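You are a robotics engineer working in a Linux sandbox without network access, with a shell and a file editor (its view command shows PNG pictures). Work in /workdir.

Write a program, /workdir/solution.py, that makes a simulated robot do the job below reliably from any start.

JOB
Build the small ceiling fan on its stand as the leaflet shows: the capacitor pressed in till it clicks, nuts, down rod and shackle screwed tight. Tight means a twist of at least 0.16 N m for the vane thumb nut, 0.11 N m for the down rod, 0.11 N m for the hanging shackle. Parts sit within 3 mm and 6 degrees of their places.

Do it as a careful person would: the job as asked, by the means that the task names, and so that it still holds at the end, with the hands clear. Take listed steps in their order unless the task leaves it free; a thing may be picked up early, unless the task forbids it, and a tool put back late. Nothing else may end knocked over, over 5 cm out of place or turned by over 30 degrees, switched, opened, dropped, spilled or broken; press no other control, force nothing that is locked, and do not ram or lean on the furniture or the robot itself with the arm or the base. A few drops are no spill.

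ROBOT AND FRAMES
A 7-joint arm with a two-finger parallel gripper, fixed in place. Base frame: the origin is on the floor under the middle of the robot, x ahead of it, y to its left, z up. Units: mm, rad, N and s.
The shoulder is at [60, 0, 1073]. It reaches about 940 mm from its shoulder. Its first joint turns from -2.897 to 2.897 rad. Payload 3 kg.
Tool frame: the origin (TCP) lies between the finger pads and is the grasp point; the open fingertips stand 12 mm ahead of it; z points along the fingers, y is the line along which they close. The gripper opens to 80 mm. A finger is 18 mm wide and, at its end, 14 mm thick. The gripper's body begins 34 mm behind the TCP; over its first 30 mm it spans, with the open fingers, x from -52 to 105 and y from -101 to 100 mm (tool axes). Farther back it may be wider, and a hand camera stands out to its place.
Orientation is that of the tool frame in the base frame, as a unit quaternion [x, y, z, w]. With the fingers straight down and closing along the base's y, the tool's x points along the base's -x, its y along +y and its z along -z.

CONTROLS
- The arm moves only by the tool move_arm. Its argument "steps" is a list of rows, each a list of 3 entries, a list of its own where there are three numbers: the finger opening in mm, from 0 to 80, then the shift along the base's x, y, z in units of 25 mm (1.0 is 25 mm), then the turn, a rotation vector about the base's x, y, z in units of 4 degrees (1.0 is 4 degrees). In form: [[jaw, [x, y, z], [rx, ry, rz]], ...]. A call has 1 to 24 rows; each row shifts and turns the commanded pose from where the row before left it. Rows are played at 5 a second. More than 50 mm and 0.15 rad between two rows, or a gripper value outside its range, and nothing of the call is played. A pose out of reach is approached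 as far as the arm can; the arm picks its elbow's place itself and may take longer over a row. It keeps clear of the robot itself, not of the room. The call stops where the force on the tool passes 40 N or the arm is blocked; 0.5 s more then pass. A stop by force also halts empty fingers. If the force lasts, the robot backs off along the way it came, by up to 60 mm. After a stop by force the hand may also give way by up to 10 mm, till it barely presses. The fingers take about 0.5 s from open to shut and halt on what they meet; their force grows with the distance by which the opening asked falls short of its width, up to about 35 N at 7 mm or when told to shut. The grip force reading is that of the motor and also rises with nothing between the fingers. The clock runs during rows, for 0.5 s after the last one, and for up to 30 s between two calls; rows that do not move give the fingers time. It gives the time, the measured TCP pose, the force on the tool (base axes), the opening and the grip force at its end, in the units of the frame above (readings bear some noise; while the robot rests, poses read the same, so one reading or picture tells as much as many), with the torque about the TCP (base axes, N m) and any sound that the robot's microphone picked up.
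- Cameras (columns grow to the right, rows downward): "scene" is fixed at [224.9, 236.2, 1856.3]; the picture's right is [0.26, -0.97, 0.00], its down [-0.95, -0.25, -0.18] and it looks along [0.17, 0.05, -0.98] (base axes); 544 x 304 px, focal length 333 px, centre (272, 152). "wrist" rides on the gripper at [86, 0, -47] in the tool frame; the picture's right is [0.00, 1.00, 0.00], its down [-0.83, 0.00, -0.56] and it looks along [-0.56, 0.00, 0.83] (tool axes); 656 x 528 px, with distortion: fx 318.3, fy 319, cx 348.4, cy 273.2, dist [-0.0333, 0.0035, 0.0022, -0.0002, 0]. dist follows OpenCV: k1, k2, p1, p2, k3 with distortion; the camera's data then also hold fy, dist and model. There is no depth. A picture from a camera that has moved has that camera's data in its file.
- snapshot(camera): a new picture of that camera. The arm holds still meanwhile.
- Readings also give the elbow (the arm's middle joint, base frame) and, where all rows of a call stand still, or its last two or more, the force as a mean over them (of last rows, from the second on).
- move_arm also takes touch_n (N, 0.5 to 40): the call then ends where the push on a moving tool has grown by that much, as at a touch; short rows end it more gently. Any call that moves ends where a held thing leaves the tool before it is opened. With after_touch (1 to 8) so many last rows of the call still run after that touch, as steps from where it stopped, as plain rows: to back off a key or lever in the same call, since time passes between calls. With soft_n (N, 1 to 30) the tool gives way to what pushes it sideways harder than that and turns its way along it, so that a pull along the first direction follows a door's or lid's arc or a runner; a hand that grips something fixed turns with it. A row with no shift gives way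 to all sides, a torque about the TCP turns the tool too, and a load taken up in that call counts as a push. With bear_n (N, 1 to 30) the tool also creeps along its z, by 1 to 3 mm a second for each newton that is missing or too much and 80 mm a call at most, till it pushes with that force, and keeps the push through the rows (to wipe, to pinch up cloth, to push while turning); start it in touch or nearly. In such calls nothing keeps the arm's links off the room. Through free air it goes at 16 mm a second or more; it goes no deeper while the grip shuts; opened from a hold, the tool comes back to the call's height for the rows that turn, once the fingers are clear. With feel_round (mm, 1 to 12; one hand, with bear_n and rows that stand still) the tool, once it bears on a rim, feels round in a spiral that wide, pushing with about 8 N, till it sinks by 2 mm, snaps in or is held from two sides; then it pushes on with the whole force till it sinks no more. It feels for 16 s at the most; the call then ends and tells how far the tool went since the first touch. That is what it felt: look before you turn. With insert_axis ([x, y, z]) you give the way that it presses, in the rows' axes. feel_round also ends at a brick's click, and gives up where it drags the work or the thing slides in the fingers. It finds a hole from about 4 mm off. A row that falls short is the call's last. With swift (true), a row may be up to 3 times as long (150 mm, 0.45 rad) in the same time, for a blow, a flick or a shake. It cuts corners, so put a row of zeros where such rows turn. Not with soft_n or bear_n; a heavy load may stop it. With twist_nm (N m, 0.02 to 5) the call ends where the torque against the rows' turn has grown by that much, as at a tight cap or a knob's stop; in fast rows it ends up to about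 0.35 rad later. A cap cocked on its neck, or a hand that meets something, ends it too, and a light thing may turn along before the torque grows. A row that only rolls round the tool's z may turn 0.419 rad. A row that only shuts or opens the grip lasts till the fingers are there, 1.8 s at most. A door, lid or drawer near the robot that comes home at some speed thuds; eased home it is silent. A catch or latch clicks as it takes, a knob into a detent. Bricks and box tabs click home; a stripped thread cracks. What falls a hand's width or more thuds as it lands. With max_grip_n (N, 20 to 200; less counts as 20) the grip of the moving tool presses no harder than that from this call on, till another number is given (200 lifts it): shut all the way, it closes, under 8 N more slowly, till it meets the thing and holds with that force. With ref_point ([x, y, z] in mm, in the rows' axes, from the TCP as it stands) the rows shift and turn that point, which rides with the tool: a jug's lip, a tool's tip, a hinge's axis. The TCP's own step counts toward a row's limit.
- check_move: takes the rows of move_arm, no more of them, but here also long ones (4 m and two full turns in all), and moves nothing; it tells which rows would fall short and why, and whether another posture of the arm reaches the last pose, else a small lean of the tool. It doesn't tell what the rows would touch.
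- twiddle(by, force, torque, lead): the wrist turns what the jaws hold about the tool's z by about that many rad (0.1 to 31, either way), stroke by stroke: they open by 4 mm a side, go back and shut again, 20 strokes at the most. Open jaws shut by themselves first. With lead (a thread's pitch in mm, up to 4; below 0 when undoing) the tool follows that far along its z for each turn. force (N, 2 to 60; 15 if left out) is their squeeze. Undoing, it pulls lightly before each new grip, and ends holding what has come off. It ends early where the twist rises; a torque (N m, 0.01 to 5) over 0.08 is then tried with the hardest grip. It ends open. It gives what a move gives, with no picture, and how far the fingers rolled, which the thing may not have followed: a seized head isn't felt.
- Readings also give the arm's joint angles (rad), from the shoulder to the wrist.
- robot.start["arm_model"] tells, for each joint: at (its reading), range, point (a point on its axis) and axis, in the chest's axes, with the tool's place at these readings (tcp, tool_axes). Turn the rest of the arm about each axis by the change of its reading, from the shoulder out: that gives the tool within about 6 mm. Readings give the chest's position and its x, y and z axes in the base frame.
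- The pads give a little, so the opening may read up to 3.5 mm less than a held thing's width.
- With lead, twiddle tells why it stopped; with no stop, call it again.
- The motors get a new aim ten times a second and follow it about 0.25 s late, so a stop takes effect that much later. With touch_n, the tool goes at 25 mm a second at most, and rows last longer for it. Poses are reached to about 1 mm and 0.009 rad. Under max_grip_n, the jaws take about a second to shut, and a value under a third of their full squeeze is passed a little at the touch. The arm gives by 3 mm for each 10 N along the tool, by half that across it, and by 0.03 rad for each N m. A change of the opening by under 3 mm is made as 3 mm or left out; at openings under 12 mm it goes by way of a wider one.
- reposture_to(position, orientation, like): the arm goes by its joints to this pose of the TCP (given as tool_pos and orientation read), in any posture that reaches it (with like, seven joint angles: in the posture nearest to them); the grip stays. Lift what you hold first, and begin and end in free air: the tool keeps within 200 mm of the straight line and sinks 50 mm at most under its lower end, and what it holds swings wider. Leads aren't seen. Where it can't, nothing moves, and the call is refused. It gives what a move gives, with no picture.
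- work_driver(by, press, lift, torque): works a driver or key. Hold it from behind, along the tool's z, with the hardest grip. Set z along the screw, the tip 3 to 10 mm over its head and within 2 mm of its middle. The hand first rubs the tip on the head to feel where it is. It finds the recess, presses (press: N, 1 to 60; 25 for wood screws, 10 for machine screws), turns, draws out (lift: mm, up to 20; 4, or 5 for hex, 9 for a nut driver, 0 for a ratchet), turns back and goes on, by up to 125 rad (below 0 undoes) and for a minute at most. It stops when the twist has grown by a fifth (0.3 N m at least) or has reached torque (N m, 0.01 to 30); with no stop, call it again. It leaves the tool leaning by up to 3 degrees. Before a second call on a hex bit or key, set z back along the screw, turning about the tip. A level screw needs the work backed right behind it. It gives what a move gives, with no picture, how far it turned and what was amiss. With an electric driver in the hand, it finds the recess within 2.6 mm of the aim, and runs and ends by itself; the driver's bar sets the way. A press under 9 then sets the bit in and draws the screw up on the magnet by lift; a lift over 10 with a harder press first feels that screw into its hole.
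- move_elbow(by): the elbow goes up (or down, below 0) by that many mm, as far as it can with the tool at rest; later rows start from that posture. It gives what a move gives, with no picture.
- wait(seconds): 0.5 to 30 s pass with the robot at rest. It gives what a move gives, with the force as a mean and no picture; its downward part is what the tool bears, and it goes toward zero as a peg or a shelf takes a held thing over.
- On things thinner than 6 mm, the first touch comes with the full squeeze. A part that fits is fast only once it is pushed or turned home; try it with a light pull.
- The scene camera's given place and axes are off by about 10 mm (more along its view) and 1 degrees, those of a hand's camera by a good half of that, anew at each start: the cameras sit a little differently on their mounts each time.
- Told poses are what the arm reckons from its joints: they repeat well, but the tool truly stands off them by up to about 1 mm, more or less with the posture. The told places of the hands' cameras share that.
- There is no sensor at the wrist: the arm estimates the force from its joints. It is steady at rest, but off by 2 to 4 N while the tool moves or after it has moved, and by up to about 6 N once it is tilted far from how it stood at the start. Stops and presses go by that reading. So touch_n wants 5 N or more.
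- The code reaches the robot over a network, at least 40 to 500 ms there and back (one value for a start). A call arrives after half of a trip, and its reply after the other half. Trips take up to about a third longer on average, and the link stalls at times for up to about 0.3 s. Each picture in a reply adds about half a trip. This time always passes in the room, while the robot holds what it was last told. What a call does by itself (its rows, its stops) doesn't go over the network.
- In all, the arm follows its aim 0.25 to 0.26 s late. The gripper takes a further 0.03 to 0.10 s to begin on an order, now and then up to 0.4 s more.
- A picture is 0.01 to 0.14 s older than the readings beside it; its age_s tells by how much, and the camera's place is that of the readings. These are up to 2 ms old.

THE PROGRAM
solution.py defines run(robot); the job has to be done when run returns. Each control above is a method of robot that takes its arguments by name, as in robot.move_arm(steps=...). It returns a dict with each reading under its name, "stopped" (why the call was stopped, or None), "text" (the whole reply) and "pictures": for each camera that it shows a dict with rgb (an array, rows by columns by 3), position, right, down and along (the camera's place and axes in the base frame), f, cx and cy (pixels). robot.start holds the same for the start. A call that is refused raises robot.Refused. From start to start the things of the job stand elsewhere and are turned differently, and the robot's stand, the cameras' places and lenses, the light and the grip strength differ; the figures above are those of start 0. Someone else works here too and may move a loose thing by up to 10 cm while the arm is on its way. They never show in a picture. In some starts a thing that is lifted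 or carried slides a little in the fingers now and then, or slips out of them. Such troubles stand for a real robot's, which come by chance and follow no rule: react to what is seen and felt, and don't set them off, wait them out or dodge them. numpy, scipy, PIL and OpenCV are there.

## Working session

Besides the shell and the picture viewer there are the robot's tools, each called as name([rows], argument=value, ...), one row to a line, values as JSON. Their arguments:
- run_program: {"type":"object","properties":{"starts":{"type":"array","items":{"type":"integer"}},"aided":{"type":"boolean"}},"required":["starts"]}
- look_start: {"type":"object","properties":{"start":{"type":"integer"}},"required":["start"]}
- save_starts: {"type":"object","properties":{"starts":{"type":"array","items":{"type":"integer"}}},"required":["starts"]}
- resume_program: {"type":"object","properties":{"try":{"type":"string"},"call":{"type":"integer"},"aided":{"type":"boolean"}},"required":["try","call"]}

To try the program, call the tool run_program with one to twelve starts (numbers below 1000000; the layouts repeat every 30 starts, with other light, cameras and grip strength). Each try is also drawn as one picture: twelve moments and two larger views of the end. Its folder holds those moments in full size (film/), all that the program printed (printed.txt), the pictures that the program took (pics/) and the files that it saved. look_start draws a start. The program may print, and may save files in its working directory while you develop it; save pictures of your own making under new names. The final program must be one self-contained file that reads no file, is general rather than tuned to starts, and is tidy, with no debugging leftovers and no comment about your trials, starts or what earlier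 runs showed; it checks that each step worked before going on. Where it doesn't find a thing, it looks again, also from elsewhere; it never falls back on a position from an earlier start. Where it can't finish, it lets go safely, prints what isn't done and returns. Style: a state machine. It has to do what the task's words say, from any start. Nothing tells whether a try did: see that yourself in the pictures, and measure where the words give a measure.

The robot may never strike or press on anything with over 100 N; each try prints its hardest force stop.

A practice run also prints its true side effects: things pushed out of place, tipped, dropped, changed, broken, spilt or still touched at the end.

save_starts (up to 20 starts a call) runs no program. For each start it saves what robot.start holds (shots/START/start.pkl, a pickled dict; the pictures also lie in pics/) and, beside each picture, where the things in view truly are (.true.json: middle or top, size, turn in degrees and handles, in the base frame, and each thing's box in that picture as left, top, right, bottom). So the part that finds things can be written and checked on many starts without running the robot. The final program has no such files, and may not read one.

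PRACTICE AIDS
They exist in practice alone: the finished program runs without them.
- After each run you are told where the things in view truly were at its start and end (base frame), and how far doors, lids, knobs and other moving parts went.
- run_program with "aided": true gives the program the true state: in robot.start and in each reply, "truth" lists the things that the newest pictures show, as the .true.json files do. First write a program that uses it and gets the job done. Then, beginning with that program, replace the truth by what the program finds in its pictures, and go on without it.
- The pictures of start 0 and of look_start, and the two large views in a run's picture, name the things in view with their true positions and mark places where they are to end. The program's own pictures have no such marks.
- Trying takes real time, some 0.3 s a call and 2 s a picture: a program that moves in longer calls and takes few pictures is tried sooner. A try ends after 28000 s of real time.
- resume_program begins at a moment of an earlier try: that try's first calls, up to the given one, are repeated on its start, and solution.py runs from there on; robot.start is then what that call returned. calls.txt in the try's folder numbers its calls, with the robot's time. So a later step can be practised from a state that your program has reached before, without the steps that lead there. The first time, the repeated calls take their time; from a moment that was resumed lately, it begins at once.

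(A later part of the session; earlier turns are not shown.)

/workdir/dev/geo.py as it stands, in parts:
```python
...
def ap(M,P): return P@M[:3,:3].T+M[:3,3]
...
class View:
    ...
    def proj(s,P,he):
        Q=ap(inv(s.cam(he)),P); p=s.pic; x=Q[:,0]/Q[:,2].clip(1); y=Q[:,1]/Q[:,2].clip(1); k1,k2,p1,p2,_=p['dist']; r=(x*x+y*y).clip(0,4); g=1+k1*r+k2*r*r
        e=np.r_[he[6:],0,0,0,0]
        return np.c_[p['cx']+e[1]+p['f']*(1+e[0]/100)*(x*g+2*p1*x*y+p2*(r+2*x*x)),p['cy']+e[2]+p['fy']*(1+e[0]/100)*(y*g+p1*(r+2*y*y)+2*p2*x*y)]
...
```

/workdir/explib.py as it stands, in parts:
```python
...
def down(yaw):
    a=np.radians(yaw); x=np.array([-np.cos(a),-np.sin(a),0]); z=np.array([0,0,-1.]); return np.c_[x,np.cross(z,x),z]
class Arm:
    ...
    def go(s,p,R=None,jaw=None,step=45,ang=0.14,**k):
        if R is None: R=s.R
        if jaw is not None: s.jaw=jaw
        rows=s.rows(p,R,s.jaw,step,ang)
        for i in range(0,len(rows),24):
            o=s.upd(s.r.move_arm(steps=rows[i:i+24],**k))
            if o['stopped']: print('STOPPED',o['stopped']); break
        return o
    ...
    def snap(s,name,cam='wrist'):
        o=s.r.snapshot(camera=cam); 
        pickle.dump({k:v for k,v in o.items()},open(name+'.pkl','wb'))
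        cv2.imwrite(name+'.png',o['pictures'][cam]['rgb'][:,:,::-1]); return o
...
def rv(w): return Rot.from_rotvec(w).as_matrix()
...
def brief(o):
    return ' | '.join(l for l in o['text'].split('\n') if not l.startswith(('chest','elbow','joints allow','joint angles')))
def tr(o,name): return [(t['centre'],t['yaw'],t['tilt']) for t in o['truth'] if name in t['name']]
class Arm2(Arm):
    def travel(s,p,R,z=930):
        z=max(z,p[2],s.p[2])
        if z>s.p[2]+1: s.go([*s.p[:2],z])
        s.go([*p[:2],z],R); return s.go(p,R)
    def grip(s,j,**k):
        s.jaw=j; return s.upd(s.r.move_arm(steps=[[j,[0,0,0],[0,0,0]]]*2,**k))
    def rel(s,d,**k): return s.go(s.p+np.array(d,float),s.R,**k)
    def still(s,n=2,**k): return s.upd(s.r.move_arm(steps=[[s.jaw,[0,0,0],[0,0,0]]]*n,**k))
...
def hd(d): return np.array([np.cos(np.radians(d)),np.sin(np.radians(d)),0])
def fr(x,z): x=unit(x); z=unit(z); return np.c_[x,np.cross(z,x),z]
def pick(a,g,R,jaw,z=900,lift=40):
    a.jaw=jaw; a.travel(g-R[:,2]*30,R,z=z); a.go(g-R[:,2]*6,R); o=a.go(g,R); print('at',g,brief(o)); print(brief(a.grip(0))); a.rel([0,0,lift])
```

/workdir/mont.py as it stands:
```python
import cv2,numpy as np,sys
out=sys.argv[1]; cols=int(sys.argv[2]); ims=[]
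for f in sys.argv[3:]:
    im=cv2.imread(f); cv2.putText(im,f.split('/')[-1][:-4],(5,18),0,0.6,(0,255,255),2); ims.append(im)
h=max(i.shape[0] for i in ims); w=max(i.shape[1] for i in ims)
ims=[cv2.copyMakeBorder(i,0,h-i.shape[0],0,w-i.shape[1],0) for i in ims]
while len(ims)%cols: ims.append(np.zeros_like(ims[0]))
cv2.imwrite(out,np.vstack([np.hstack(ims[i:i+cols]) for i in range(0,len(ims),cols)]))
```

View /workdir/view/a.png

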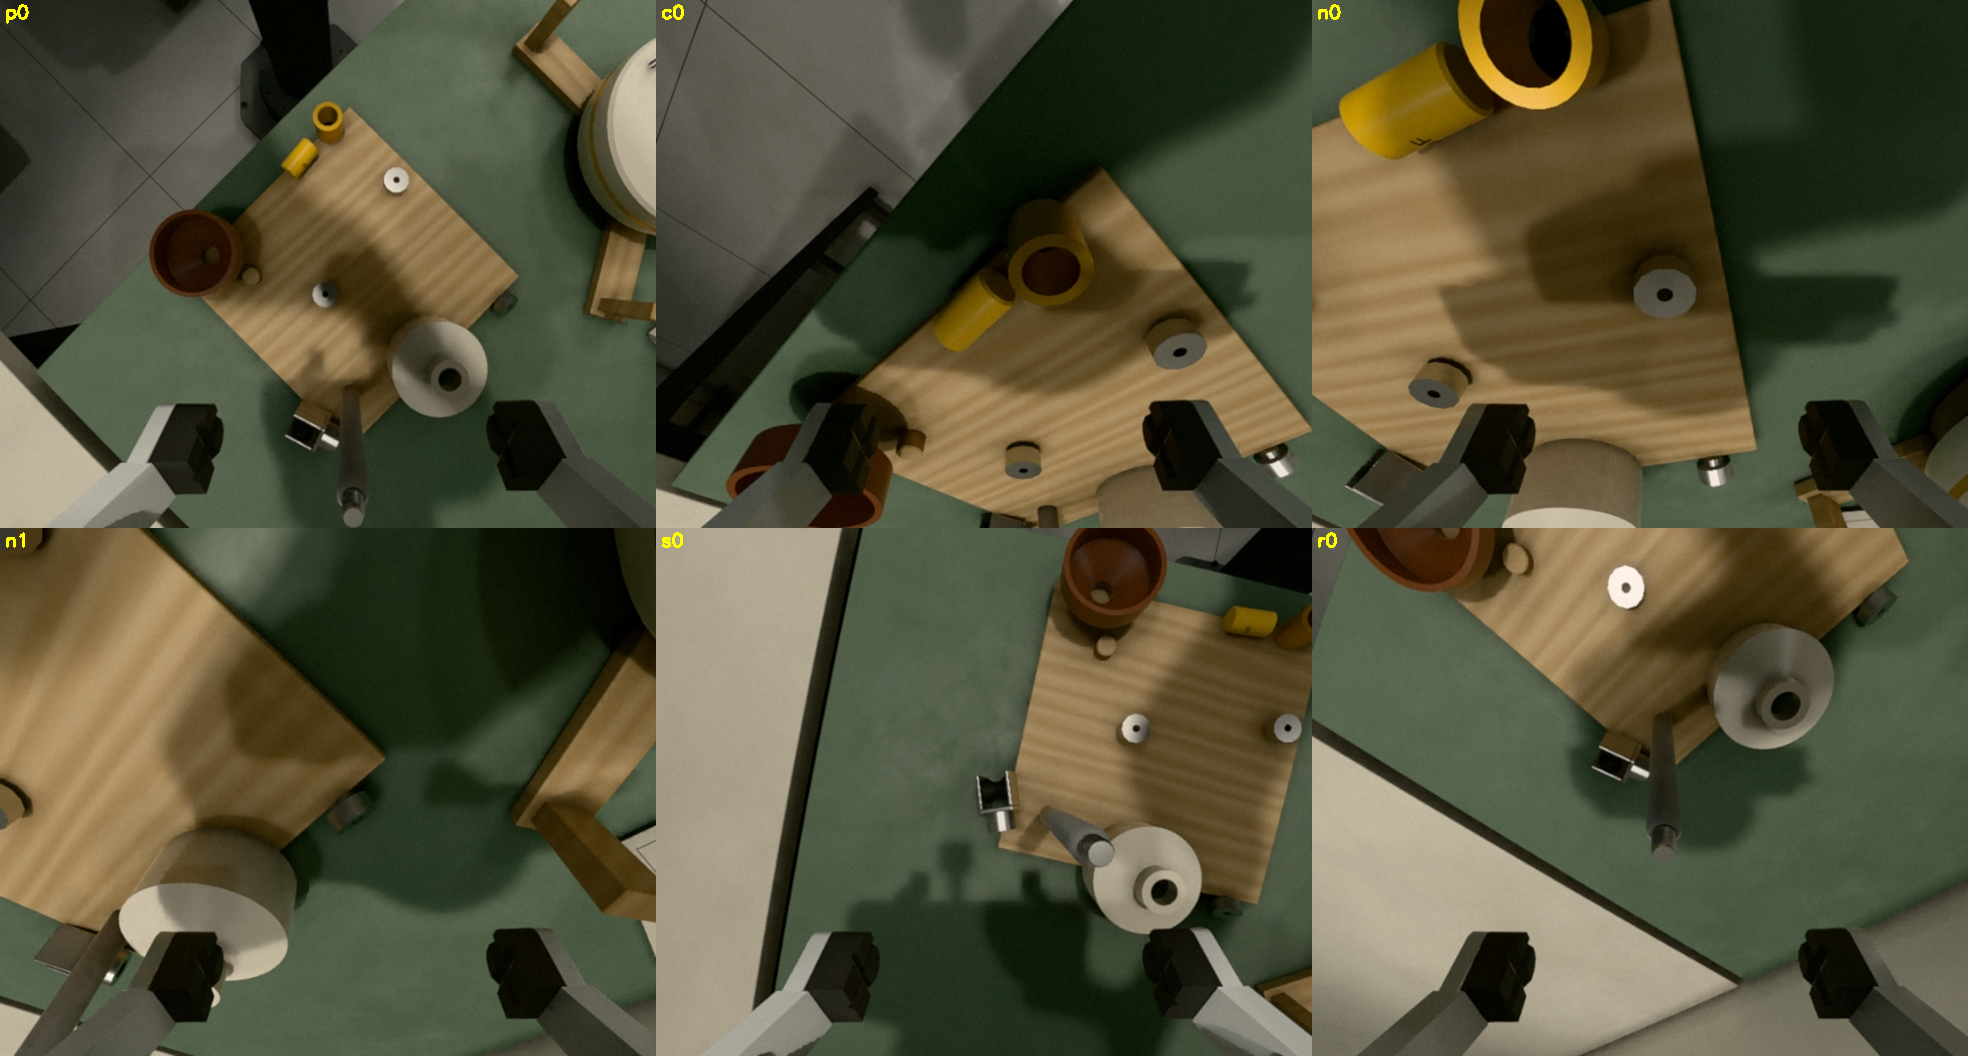

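```bash
cd /workdir; cat explib.py > solution.py; cat >> solution.py <<'EOF'
def run(robot):
    a=Arm2(robot); a.jaw=50
    O=np.array([473.7,445.7,812.])
    def over(name,t,R,z0,z1,j):
        a.travel(np.r_[t,z0+10],R,z=z0+10); a.go(np.r_[t,z0],R); a.snap(name+'_above')
        o=a.go(np.r_[t,z1],R,touch_n=6); print(name,brief(o)); print(tr(a.snap(name+'_low'),name))
        print(brief(a.grip(j))); print(brief(a.still(4))); print(tr(a.snap(name+'_rel'),name)); a.rel([0,0,70]); print(tr(a.snap(name+'_done'),name))
    R=down(45)
    pick(a,np.array([688,211,818.]),down(20),50,z=1040,lift=30); a.snap('mc_lift')
    over('motor canopy',O[:2],R,1058,950,50)
    pick(a,np.array([559,184,780.]),down(20),45,z=1040,lift=30); a.snap('sl_lift')
    over('sleeve',O[:2],R,1020,950,45)
    R=down(0)
    pick(a,np.array([583,-10,796.])+R[:,1]*36.6,R,22,z=1040,lift=30); print(tr(a.snap('cc_lift'),'ceiling'))
    R=down(45)
    over('ceiling',O[:2]+R[:2,1]*36.6,R,1036,956,22)
    S=rv([0,0,np.radians(-115)])@rv([0,np.radians(97),0])@rv([0,0,np.radians(72)]); c=np.array([756,95,758.5])
    up=S[:,1]*np.sign(S[2,1]); ax=S[:,2]; th=np.radians(36)
    R=fr(-ax*np.cos(th)+up*np.sin(th),-ax*np.sin(th)-up*np.cos(th))
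    a.go([500,250,1060],down(20)); a.go([650,0,950],down(-115))
    g=c+ax*14+up*6
    pick(a,g,R,48,z=880); print(tr(a.snap('sh_lift'),'shackle'))
    w=hd(-75); R2=fr(-Z*np.cos(th)+w*np.sin(th),-Z*np.sin(th)-w*np.cos(th))
    t=O+w*72+Z*39+w*6
    a.go([*a.p[:2],950],down(-115)); a.go([*(t+w*60)[:2],950],down(-75+180)); a.go(t+w*60+Z*30,R2); a.go(t+Z*12,R2); a.snap('sh_above')
    o=a.rel([0,0,-18],touch_n=5); print(t,brief(o)); a.grip(48); a.go(a.p-R2[:,2]*40); o=a.snap('sh_stood'); print(tr(o,'shackle'))
EOF
```

```text
(no output)
```

resume_program(try="009_start0", call=118, aided=true)

```text
start 0: the program ran to its end; ended at 524 s after 78 calls; force stops 0; side effects: none; picture: runs/011_start0/film.png
truly, at the start (base frame, mm): fan motor middle [448.0, 420.0, 785.0], turned -45.0 degrees; fan vane middle [110.0, 645.0, 766.0], turned 45.0 degrees; fan vane middle [170.0, 585.0, 766.0], turned 45.0 degrees; fan vane middle [230.0, 524.0, 766.0], turned 45.0 degrees; motor canopy middle [688.0, 211.0, 782.0], turned -137.0 degrees; rod sleeve middle [453.0, 109.0, 763.0], turned -55.0 degrees; ceiling canopy middle [583.0, -10.0, 772.0], turned 120.0 degrees; vane thumb nut middle [622.0, 105.0, 755.0], turned 60.0 degrees; vane thumb nut middle [508.0, 176.0, 755.0], turned -45.0 degrees; vane thumb nut middle [631.0, 289.0, 751.0], turned -168.0 degrees; capacitor middle [486.0, 80.0, 758.0], turned 50.0 degrees; down rod middle [724.0, 130.0, 832.0], turned -45.0 degrees; hanging shackle middle [756.0, 95.0, 759.0], turned -23.0 degrees
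truly, at the end (base frame, mm): fan motor middle [448.0, 420.0, 785.0], turned -45.0 degrees; fan vane middle [110.0, 645.0, 766.0], turned 45.0 degrees; fan vane middle [170.0, 585.0, 766.0], turned 45.0 degrees; fan vane middle [434.0, 593.0, 818.0], turned 105.0 degrees; motor canopy middle [474.0, 446.0, 846.0], turned -112.0 degrees; ceiling canopy middle [474.0, 446.0, 934.0], turned 166.0 degrees; vane thumb nut middle [621.0, 107.0, 755.0], turned 60.0 degrees; vane thumb nut middle [454.0, 519.0, 825.0], turned -9.0 degrees; vane thumb nut middle [632.0, 289.0, 751.0], turned -168.0 degrees; down rod middle [474.0, 446.0, 897.0], turned -8.0 degrees; hanging shackle middle [682.0, 120.0, 761.0], turned -39.0 degrees; parts board middle [604.0, 131.0, 750.0], turned -45.0 degrees
73.6, 445.1, 950.2] | orientation: [-0.382, 0.924, 0.0, 0.003] | force: [1.0, 0.3, 0.2] | mean force: [1.03, 0.2, 0.18] | torque: [0.05, 0.09, 0.23] | width: 44.8 | gripper_force: 0.2 | stops so far: 1, the hardest at 40 N
[([474.0, 445.0, 895.0], -31.0, 0)]
[([474.0, 445.0, 895.0], -31.0, 0)]
at [583.   26.6 796. ] time: 483.1 | tool_pos: [583.3, 26.1, 797.0] | orientation: [-0.002, 1.0, -0.001, 0.003] | force: [-0.4, -0.7, 0.6] | torque: [-0.04, -0.12, 0.07] | width: 21.8 | gripper_force: 0.0 | stops so far: 1, the hardest at 40 N
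time: 484.4 | tool_pos: [583.2, 26.2, 796.9] | orientation: [-0.002, 1.0, 0.0, 0.003] | force: [-0.3, -0.5, 0.7] | mean force: [-0.37, -0.55, 0.69] | torque: [-0.05, -0.12, 0.06] | width: 4.1 | gripper_force: 34.6 | stops so far: 1, the hardest at 40 N
[([583.0, -10.0, 801.0], 122.0, 0)]
ceiling time: 496.8 | tool_pos: [448.2, 471.8, 958.4] | orientation: [-0.383, 0.924, -0.003, 0.003] | force: [-1.7, 0.5, 4.3] | torque: [-0.06, -0.13, 0.12] | width: 4.1 | gripper_force: 34.9 | stops so far: 1, the hardest at 40 N
[([474.0, 446.0, 934.0], 166.0, 1)]
time: 499.0 | tool_pos: [445.4, 474.6, 959.2] | orientation: [-0.383, 0.924, -0.004, 0.003] | force: [-6.4, 4.5, 1.8] | mean force: [-4.45, 3.01, 1.55] | torque: [0.01, -0.21, -0.11] | width: 21.1 | gripper_force: 0.0 | stops so far: 1, the hardest at 40 N
time: 500.4 | tool_pos: [445.4, 474.6, 959.2] | orientation: [-0.383, 0.924, -0.004, 0.003] | force: [-6.5, 4.7, 1.9] | mean force: [-6.48, 4.6, 1.83] | torque: [-0.01, -0.21, -0.12] | width: 21.1 | gripper_force: 0.0 | stops so far: 1, the hardest at 40 N
[([474.0, 446.0, 934.0], 166.0, 0)]
[([474.0, 446.0, 934.0], 166.0, 0)]
at [751.51  80.99 762.46] time: 512.3 | tool_pos: [751.3, 77.0, 765.9] | orientation: [0.799, 0.458, 0.227, -0.317] | force: [-3.9, -8.9, 7.8] | torque: [-0.33, -0.35, -0.19] | width: 47.7 | gripper_force: 0.1 | stops so far: 1, the hardest at 40 N
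time: 514.0 | tool_pos: [752.3, 80.8, 764.9] | orientation: [0.795, 0.461, 0.226, -0.323] | force: [1.5, -2.8, 6.4] | mean force: [0.75, -3.86, 6.45] | torque: [0.0, -0.14, 0.01] | width: 29.6 | gripper_force: 35.1 | stops so far: 1, the hardest at 40 N
[([757.0, 98.0, 795.0], -23.0, 96)]
[493.89 370.36 851.  ] time: 521.9 | tool_pos: [698.2, 131.2, 933.5] | orientation: [0.955, 0.298, 0.0, 0.001] | force: [-0.9, -0.2, 0.0] | torque: [0.07, -0.05, 0.06] | width: 29.6 | gripper_force: 34.3 | stops so far: 1, the hardest at 40 N
[([682.0, 120.0, 761.0], -39.0, 90)]
```

```bash
cd /workdir; cat runs/011_start0/printed.txt | cut -c1-330 | head -40; python mont.py view/a.png 3 runs/011_start0/{mc_lift,motor\ canopy_above,motor\ canopy_low,sleeve_above,cc_lift,ceiling_above,ceiling_low,ceiling_done,sh_lift}.png
```

```text
at [688. 211. 818.] time: 435.6 | tool_pos: [687.7, 211.1, 817.7] | orientation: [-0.173, 0.985, 0.001, -0.003] | force: [-1.2, -0.1, 0.7] | torque: [0.05, -0.15, 0.03] | width: 49.6 | gripper_force: 0.0 | stops so far: 1, the hardest at 40 N
time: 436.8 | tool_pos: [687.9, 211.0, 818.1] | orientation: [-0.173, 0.985, 0.002, -0.003] | force: [-1.0, -0.3, 1.4] | mean force: [-1.13, -0.13, 1.17] | torque: [0.1, -0.09, -0.01] | width: 31.1 | gripper_force: 34.9 | stops so far: 1, the hardest at 40 N
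motor canopy time: 448.2 | tool_pos: [473.3, 446.2, 950.0] | orientation: [-0.38, 0.925, 0.0, -0.001] | force: [-0.4, 0.7, 0.0] | torque: [-0.06, -0.01, 0.09] | width: 31.1 | gripper_force: 34.8 | stops so far: 1, the hardest at 40 N
[([474.0, 446.0, 914.0], -112.0, 1)]
time: 449.6 | tool_pos: [473.3, 446.2, 949.8] | orientation: [-0.38, 0.925, 0.0, -0.001] | force: [-0.1, 0.5, 0.4] | mean force: [-0.27, 0.56, 0.38] | torque: [-0.04, 0.02, 0.09] | width: 50.0 | gripper_force: 0.1 | stops so far: 1, the hardest at 40 N
time: 451.0 | tool_pos: [473.3, 446.2, 949.8] | orientation: [-0.38, 0.925, 0.0, -0.001] | force: [-0.2, 0.5, 0.4] | mean force: [-0.26, 0.54, 0.45] | torque: [-0.06, 0.01, 0.08] | width: 50.0 | gripper_force: 0.1 | stops so far: 1, the hardest at 40 N
[([474.0, 446.0, 846.0], -112.0, 0)]
[([474.0, 446.0, 846.0], -112.0, 0)]
at [559. 184. 780.] time: 459.3 | tool_pos: [559.2, 183.9, 779.4] | orientation: [-0.174, 0.985, -0.001, 0.0] | force: [-0.2, -0.9, -0.1] | torque: [0.17, 0.0, 0.01] | width: 44.8 | gripper_force: 0.1 | stops so far: 1, the hardest at 40 N
time: 460.5 | tool_pos: [559.0, 184.1, 779.4] | orientation: [-0.174, 0.985, 0.003, -0.001] | force: [-0.4, -0.2, 0.4] | mean force: [-0.42, -0.31, 0.54] | torque: [0.02, -0.05, 0.12] | width: 26.6 | gripper_force: 35.4 | stops so far: 1, the hardest at 40 N
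sleeve time: 471.7 | tool_pos: [473.7, 445.1, 950.2] | orientation: [-0.382, 0.924, 0.0, 0.003] | force: [0.9, 0.2, -0.5] | torque: [0.07, 0.07, 0.23] | width: 26.6 | gripper_force: 34.6 | stops so far: 1, the hardest at 40 N
[([474.0, 445.0, 934.0], -31.0, 0)]
time: 473.1 | tool_pos: [473.6, 445.1, 950.2] | orientation: [-0.382, 0.924, 0.0, 0.003] | force: [0.9, 0.4, 0.2] | mean force: [1.02, 0.18, 0.06] | torque: [0.05, 0.07, 0.22] | width: 44.8 | gripper_force: 0.0 | stops so far: 1, the hardest at 40 N
time: 474.5 | tool_pos: [473.6, 445.1, 950.2] | orientation: [-0.382, 0.924, 0.0, 0.003] | force: [1.0, 0.3, 0.2] | mean force: [1.03, 0.2, 0.18] | torque: [0.05, 0.09, 0.23] | width: 44.8 | gripper_force: 0.2 | stops so far: 1, the hardest at 40 N
[([474.0, 445.0, 895.0], -31.0, 0)]
[([474.0, 445.0, 895.0], -31.0, 0)]
at [583.   26.6 796. ] time: 483.1 | tool_pos: [583.3, 26.1, 797.0] | orientation: [-0.002, 1.0, -0.001, 0.003] | force: [-0.4, -0.7, 0.6] | torque: [-0.04, -0.12, 0.07] | width: 21.8 | gripper_force: 0.0 | stops so far: 1, the hardest at 40 N
time: 484.4 | tool_pos: [583.2, 26.2, 796.9] | orientation: [-0.002, 1.0, 0.0, 0.003] | force: [-0.3, -0.5, 0.7] | mean force: [-0.37, -0.55, 0.69] | torque: [-0.05, -0.12, 0.06] | width: 4.1 | gripper_force: 34.6 | stops so far: 1, the hardest at 40 N
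[([583.0, -10.0, 801.0], 122.0, 0)]
ceiling time: 496.8 | tool_pos: [448.2, 471.8, 958.4] | orientation: [-0.383, 0.924, -0.003, 0.003] | force: [-1.7, 0.5, 4.3] | torque: [-0.06, -0.13, 0.12] | width: 4.1 | gripper_force: 34.9 | stops so far: 1, the hardest at 40 N
[([474.0, 446.0, 934.0], 166.0, 1)]
time: 499.0 | tool_pos: [445.4, 474.6, 959.2] | orientation: [-0.383, 0.924, -0.004, 0.003] | force: [-6.4, 4.5, 1.8] | mean force: [-4.45, 3.01, 1.55] | torque: [0.01, -0.21, -0.11] | width: 21.1 | gripper_force: 0.0 | stops so far: 1, the hardest at 40 N
time: 500.4 | tool_pos: [445.4, 474.6, 959.2] | orientation: [-0.383, 0.924, -0.004, 0.003] | force: [-6.5, 4.7, 1.9] | mean force: [-6.48, 4.6, 1.83] | torque: [-0.01, -0.21, -0.12] | width: 21.1 | gripper_force: 0.0 | stops so far: 1, the hardest at 40 N
[([474.0, 446.0, 934.0], 166.0, 0)]
[([474.0, 446.0, 934.0], 166.0, 0)]
at [751.51  80.99 762.46] time: 512.3 | tool_pos: [751.3, 77.0, 765.9] | orientation: [0.799, 0.458, 0.227, -0.317] | force: [-3.9, -8.9, 7.8] | torque: [-0.33, -0.35, -0.19] | width: 47.7 | gripper_force: 0.1 | stops so far: 1, the hardest at 40 N
time: 514.0 | tool_pos: [752.3, 80.8, 764.9] | orientation: [0.795, 0.461, 0.226, -0.323] | force: [1.5, -2.8, 6.4] | mean force: [0.75, -3.86, 6.45] | torque: [0.0, -0.14, 0.01] | width: 29.6 | gripper_force: 35.1 | stops so far: 1, the hardest at 40 N
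[([757.0, 98.0, 795.0], -23.0, 96)]
[493.89 370.36 851.  ] time: 521.9 | tool_pos: [698.2, 131.2, 933.5] | orientation: [0.955, 0.298, 0.0, 0.001] | force: [-0.9, -0.2, 0.0] | torque: [0.07, -0.05, 0.06] | width: 29.6 | gripper_force: 34.3 | stops so far: 1, the hardest at 40 N
[([682.0, 120.0, 761.0], -39.0, 90)]
```

View /workdir/view/a.png

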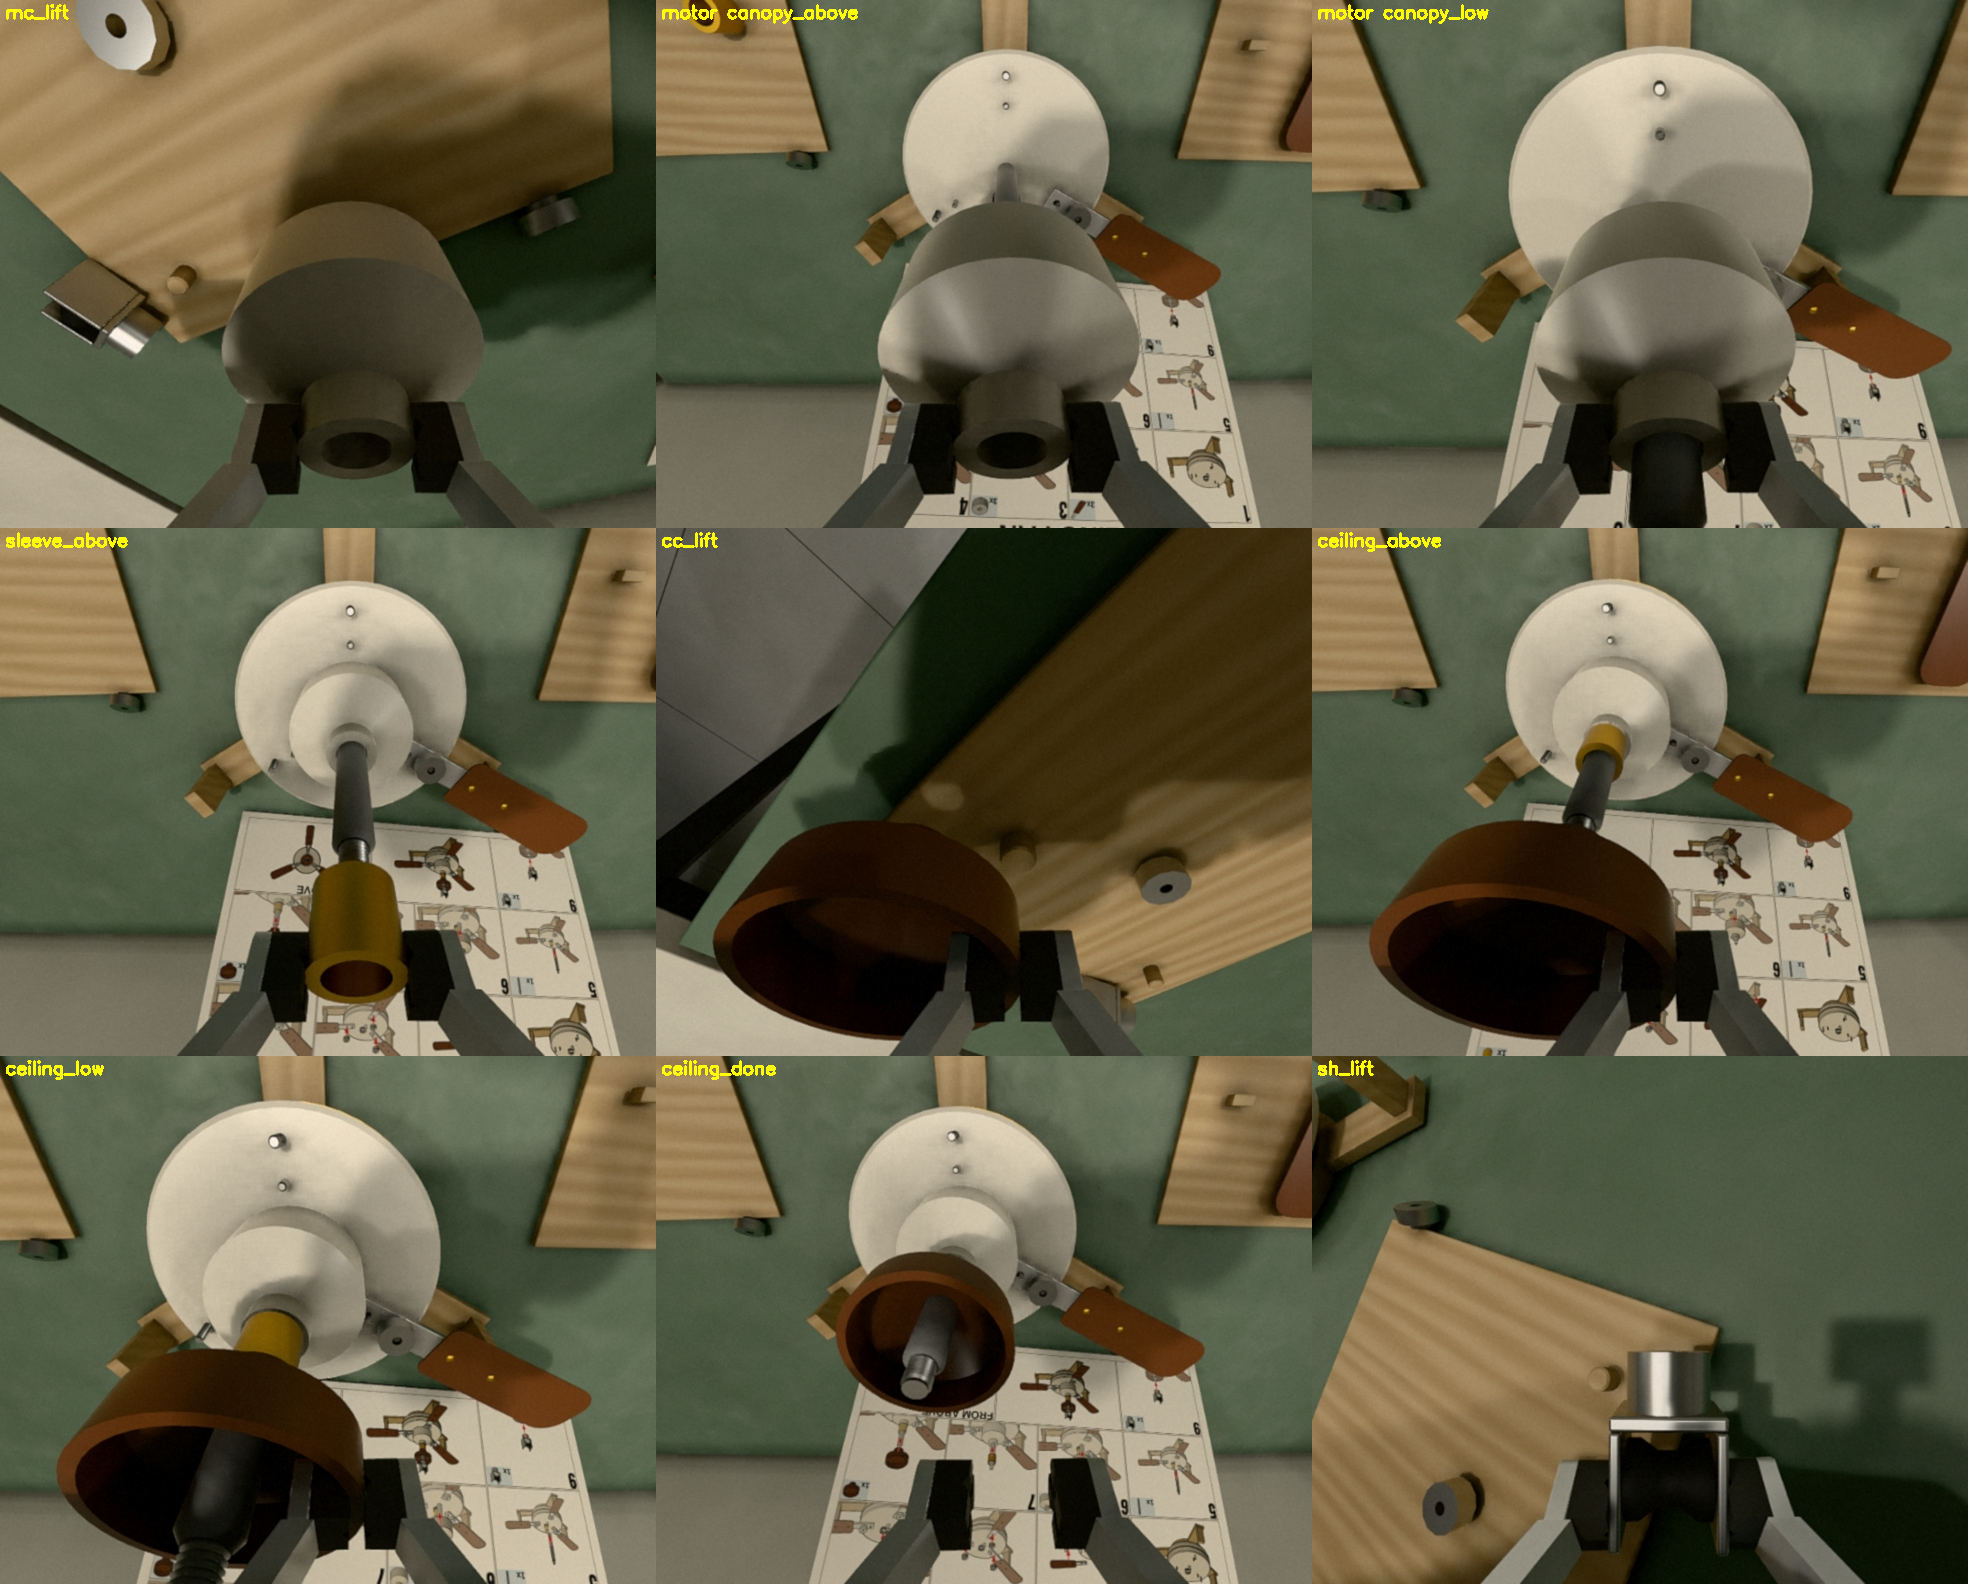

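```bash
cd /workdir/dev; df -h /workdir | tail -1; cat > f1.py <<'EOF'
from geo import *
mx=pickle.load(open('mx.pkl','rb')); he=np.array([mx['h%d'%i] for i in range(6)])
ims=[]
for n,j in (('f80',80),('f25',25)):
    v=View(f'../runs/007_start0/{n}.pkl',j)
    for X in (9,):
        ys=np.arange(-100,100,.16); zs=np.arange(20,-45,-.16); Y,Zz=np.meshgrid(ys,zs)
        P=ap(v.tool,np.c_[np.full(Y.size,X),Y.ravel(),Zz.ravel()]); uv=v.proj(P,he).reshape(*Y.shape,2).astype('f4')
        im=cv2.remap((255*(v.rgb[:,:,::-1]/255.)**.6).astype('u1'),uv,None,cv2.INTER_CUBIC)
        for y in range(-100,100,10): cv2.line(im,(int((y+100)/.16),0),(int((y+100)/.16),im.shape[0]),(0,0,255) if y%50==0 else (255,200,0),1)
        for z in range(20,-45,-10): cv2.line(im,(0,int((20-z)/.16)),(im.shape[1],int((20-z)/.16)),(0,0,255) if z==0 else (255,200,0),1)
        ims.append(im)
cv2.imwrite('../view/a.png',np.vstack(ims))
EOF
python f1.py; python - <<'EOF'
import json,numpy as np
for s in range(30):
    th={}
    for c in ('scene','wrist'):
        for t in json.load(open(f'../shots/{s}/pics/000_{c}.true.json'))['things']: th[(t['name'],tuple(t['centre']))]=t
    th=list(th.values()); m=[t for t in th if t['name']=='fan motor'][0]; a=np.radians(m['yaw']+90); O=np.array(m['centre'][:2])+36.3*np.array([np.cos(a),np.sin(a)])
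    h=np.radians(0 if s in(3,18) else 45); B=np.array([[np.cos(h),np.sin(h)],[-np.sin(h),np.cos(h)]])
    print(s,(B@O).round(),m['yaw'],[(t['name'],(B@(np.array(t['centre'][:2])-O)).round().tolist(),t['yaw'],t['size'],t['tilt']) for t in th if not any(k in t['name'] for k in('vane','canopy','rod','capac','shack','motor'))])
EOF
```

```text
/dev/vda        252G  1.7G   80G   3% /
0 [650. -20.] -45.0 []
1 [643. -17.] -43.0 [('parts board', [-138.0, 320.0], -41.0, [250.0, 250.0, 20.0], 0), ('shower cap pack', [-144.0, 502.0], -51.0, [58.0, 40.0, 18.0], 0), ('sewing kit', [-24.0, 502.0], -40.0, [60.0, 36.0, 16.0], 0)]
2 [684. -89.] 35.0 [('parts board', [-66.0, -345.0], -45.0, [250.0, 250.0, 20.0], 0)]
3 [ 667. -121.] -92.0 [('parts board', [-92.0, 318.0], -87.0, [250.0, 250.0, 20.0], 0)]
4 [732. -69.] -43.0 [('parts board', [-181.0, 319.0], -45.0, [250.0, 250.0, 20.0], 0)]
5 [794. -67.] -45.0 [('parts board', [-123.0, 312.0], -46.0, [250.0, 250.0, 20.0], 0)]
6 [754. -67.] -47.0 [('parts board', [-94.0, -329.0], -48.0, [250.0, 250.0, 20.0], 0)]
7 [731. -23.] -46.0 []
8 [ 715. -173.] -45.0 [('parts board', [-161.0, 320.0], -38.0, [250.0, 250.0, 20.0], 0)]
9 [813. -15.] -46.0 []
10 [626. -69.] -42.0 []
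11 [799. -70.] -45.0 []
12 [649. -70.] -45.0 [('parts board', [-130.0, -315.0], -45.0, [250.0, 250.0, 20.0], 0)]
13 [ 750. -120.] -45.0 [('parts board', [-124.0, -311.0], -43.0, [250.0, 250.0, 20.0], 0)]
14 [750. 180.] -45.0 []
15 [676. -42.] 54.0 [('parts board', [-66.0, 290.0], -42.0, [250.0, 250.0, 20.0], 0), ('shower cap pack', [-77.0, 477.0], -51.0, [58.0, 40.0, 18.0], 0)]
16 [812. -69.] -44.0 []
17 [ 604. -143.] 42.0 []
18 [633. -23.] -92.0 [('parts board', [-114.0, -312.0], -90.0, [250.0, 250.0, 20.0], 0)]
19 [ 712. -119.] -46.0 [('parts board', [-89.0, 322.0], -47.0, [250.0, 250.0, 20.0], 0), ('shower cap pack', [-164.0, 504.0], -51.0, [58.0, 40.0, 18.0], 0)]
20 [692. -47.] -138.0 [('parts board', [-89.0, 337.0], -47.0, [250.0, 250.0, 20.0], 0), ('shower cap pack', [-92.0, 532.0], -51.0, [58.0, 40.0, 18.0], 0)]
21 [799. -70.] -45.0 [('parts board', [-137.0, 327.0], -47.0, [250.0, 250.0, 20.0], 0), ('shower cap pack', [-150.0, 506.0], -51.0, [58.0, 40.0, 18.0], 0)]
22 [ 776. -115.] -44.0 [('parts board', [-139.0, 320.0], -44.0, [250.0, 250.0, 20.0], 0)]
23 [623.  23.] 138.0 [('parts board', [-54.0, -308.0], -45.0, [250.0, 250.0, 20.0], 0)]
24 [ 694. -122.] -44.0 [('parts board', [-74.0, 321.0], -40.0, [250.0, 250.0, 20.0], 0), ('shower cap pack', [-145.0, 507.0], -51.0, [58.0, 40.0, 18.0], 0), ('sewing kit', [-25.0, 507.0], -40.0, [60.0, 36.0, 16.0], 0)]
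25 [ 627. -121.] -44.0 [('parts board', [-38.0, 320.0], -41.0, [250.0, 250.0, 20.0], 0), ('sewing kit', [-9.0, 506.0], -40.0, [60.0, 36.0, 16.0], 0)]
26 [799. -70.] -45.0 [('parts board', [-118.0, 327.0], -45.0, [250.0, 250.0, 20.0], 0)]
27 [707. -73.] -47.0 [('parts board', [-137.0, -319.0], -45.0, [250.0, 250.0, 20.0], 0)]
28 [833. -72.] -43.0 [('parts board', [-164.0, -313.0], -45.0, [250.0, 250.0, 20.0], 0)]
29 [ 619. -113.] -43.0 [('parts board', [-74.0, 316.0], -48.0, [250.0, 250.0, 20.0], 0)]
```

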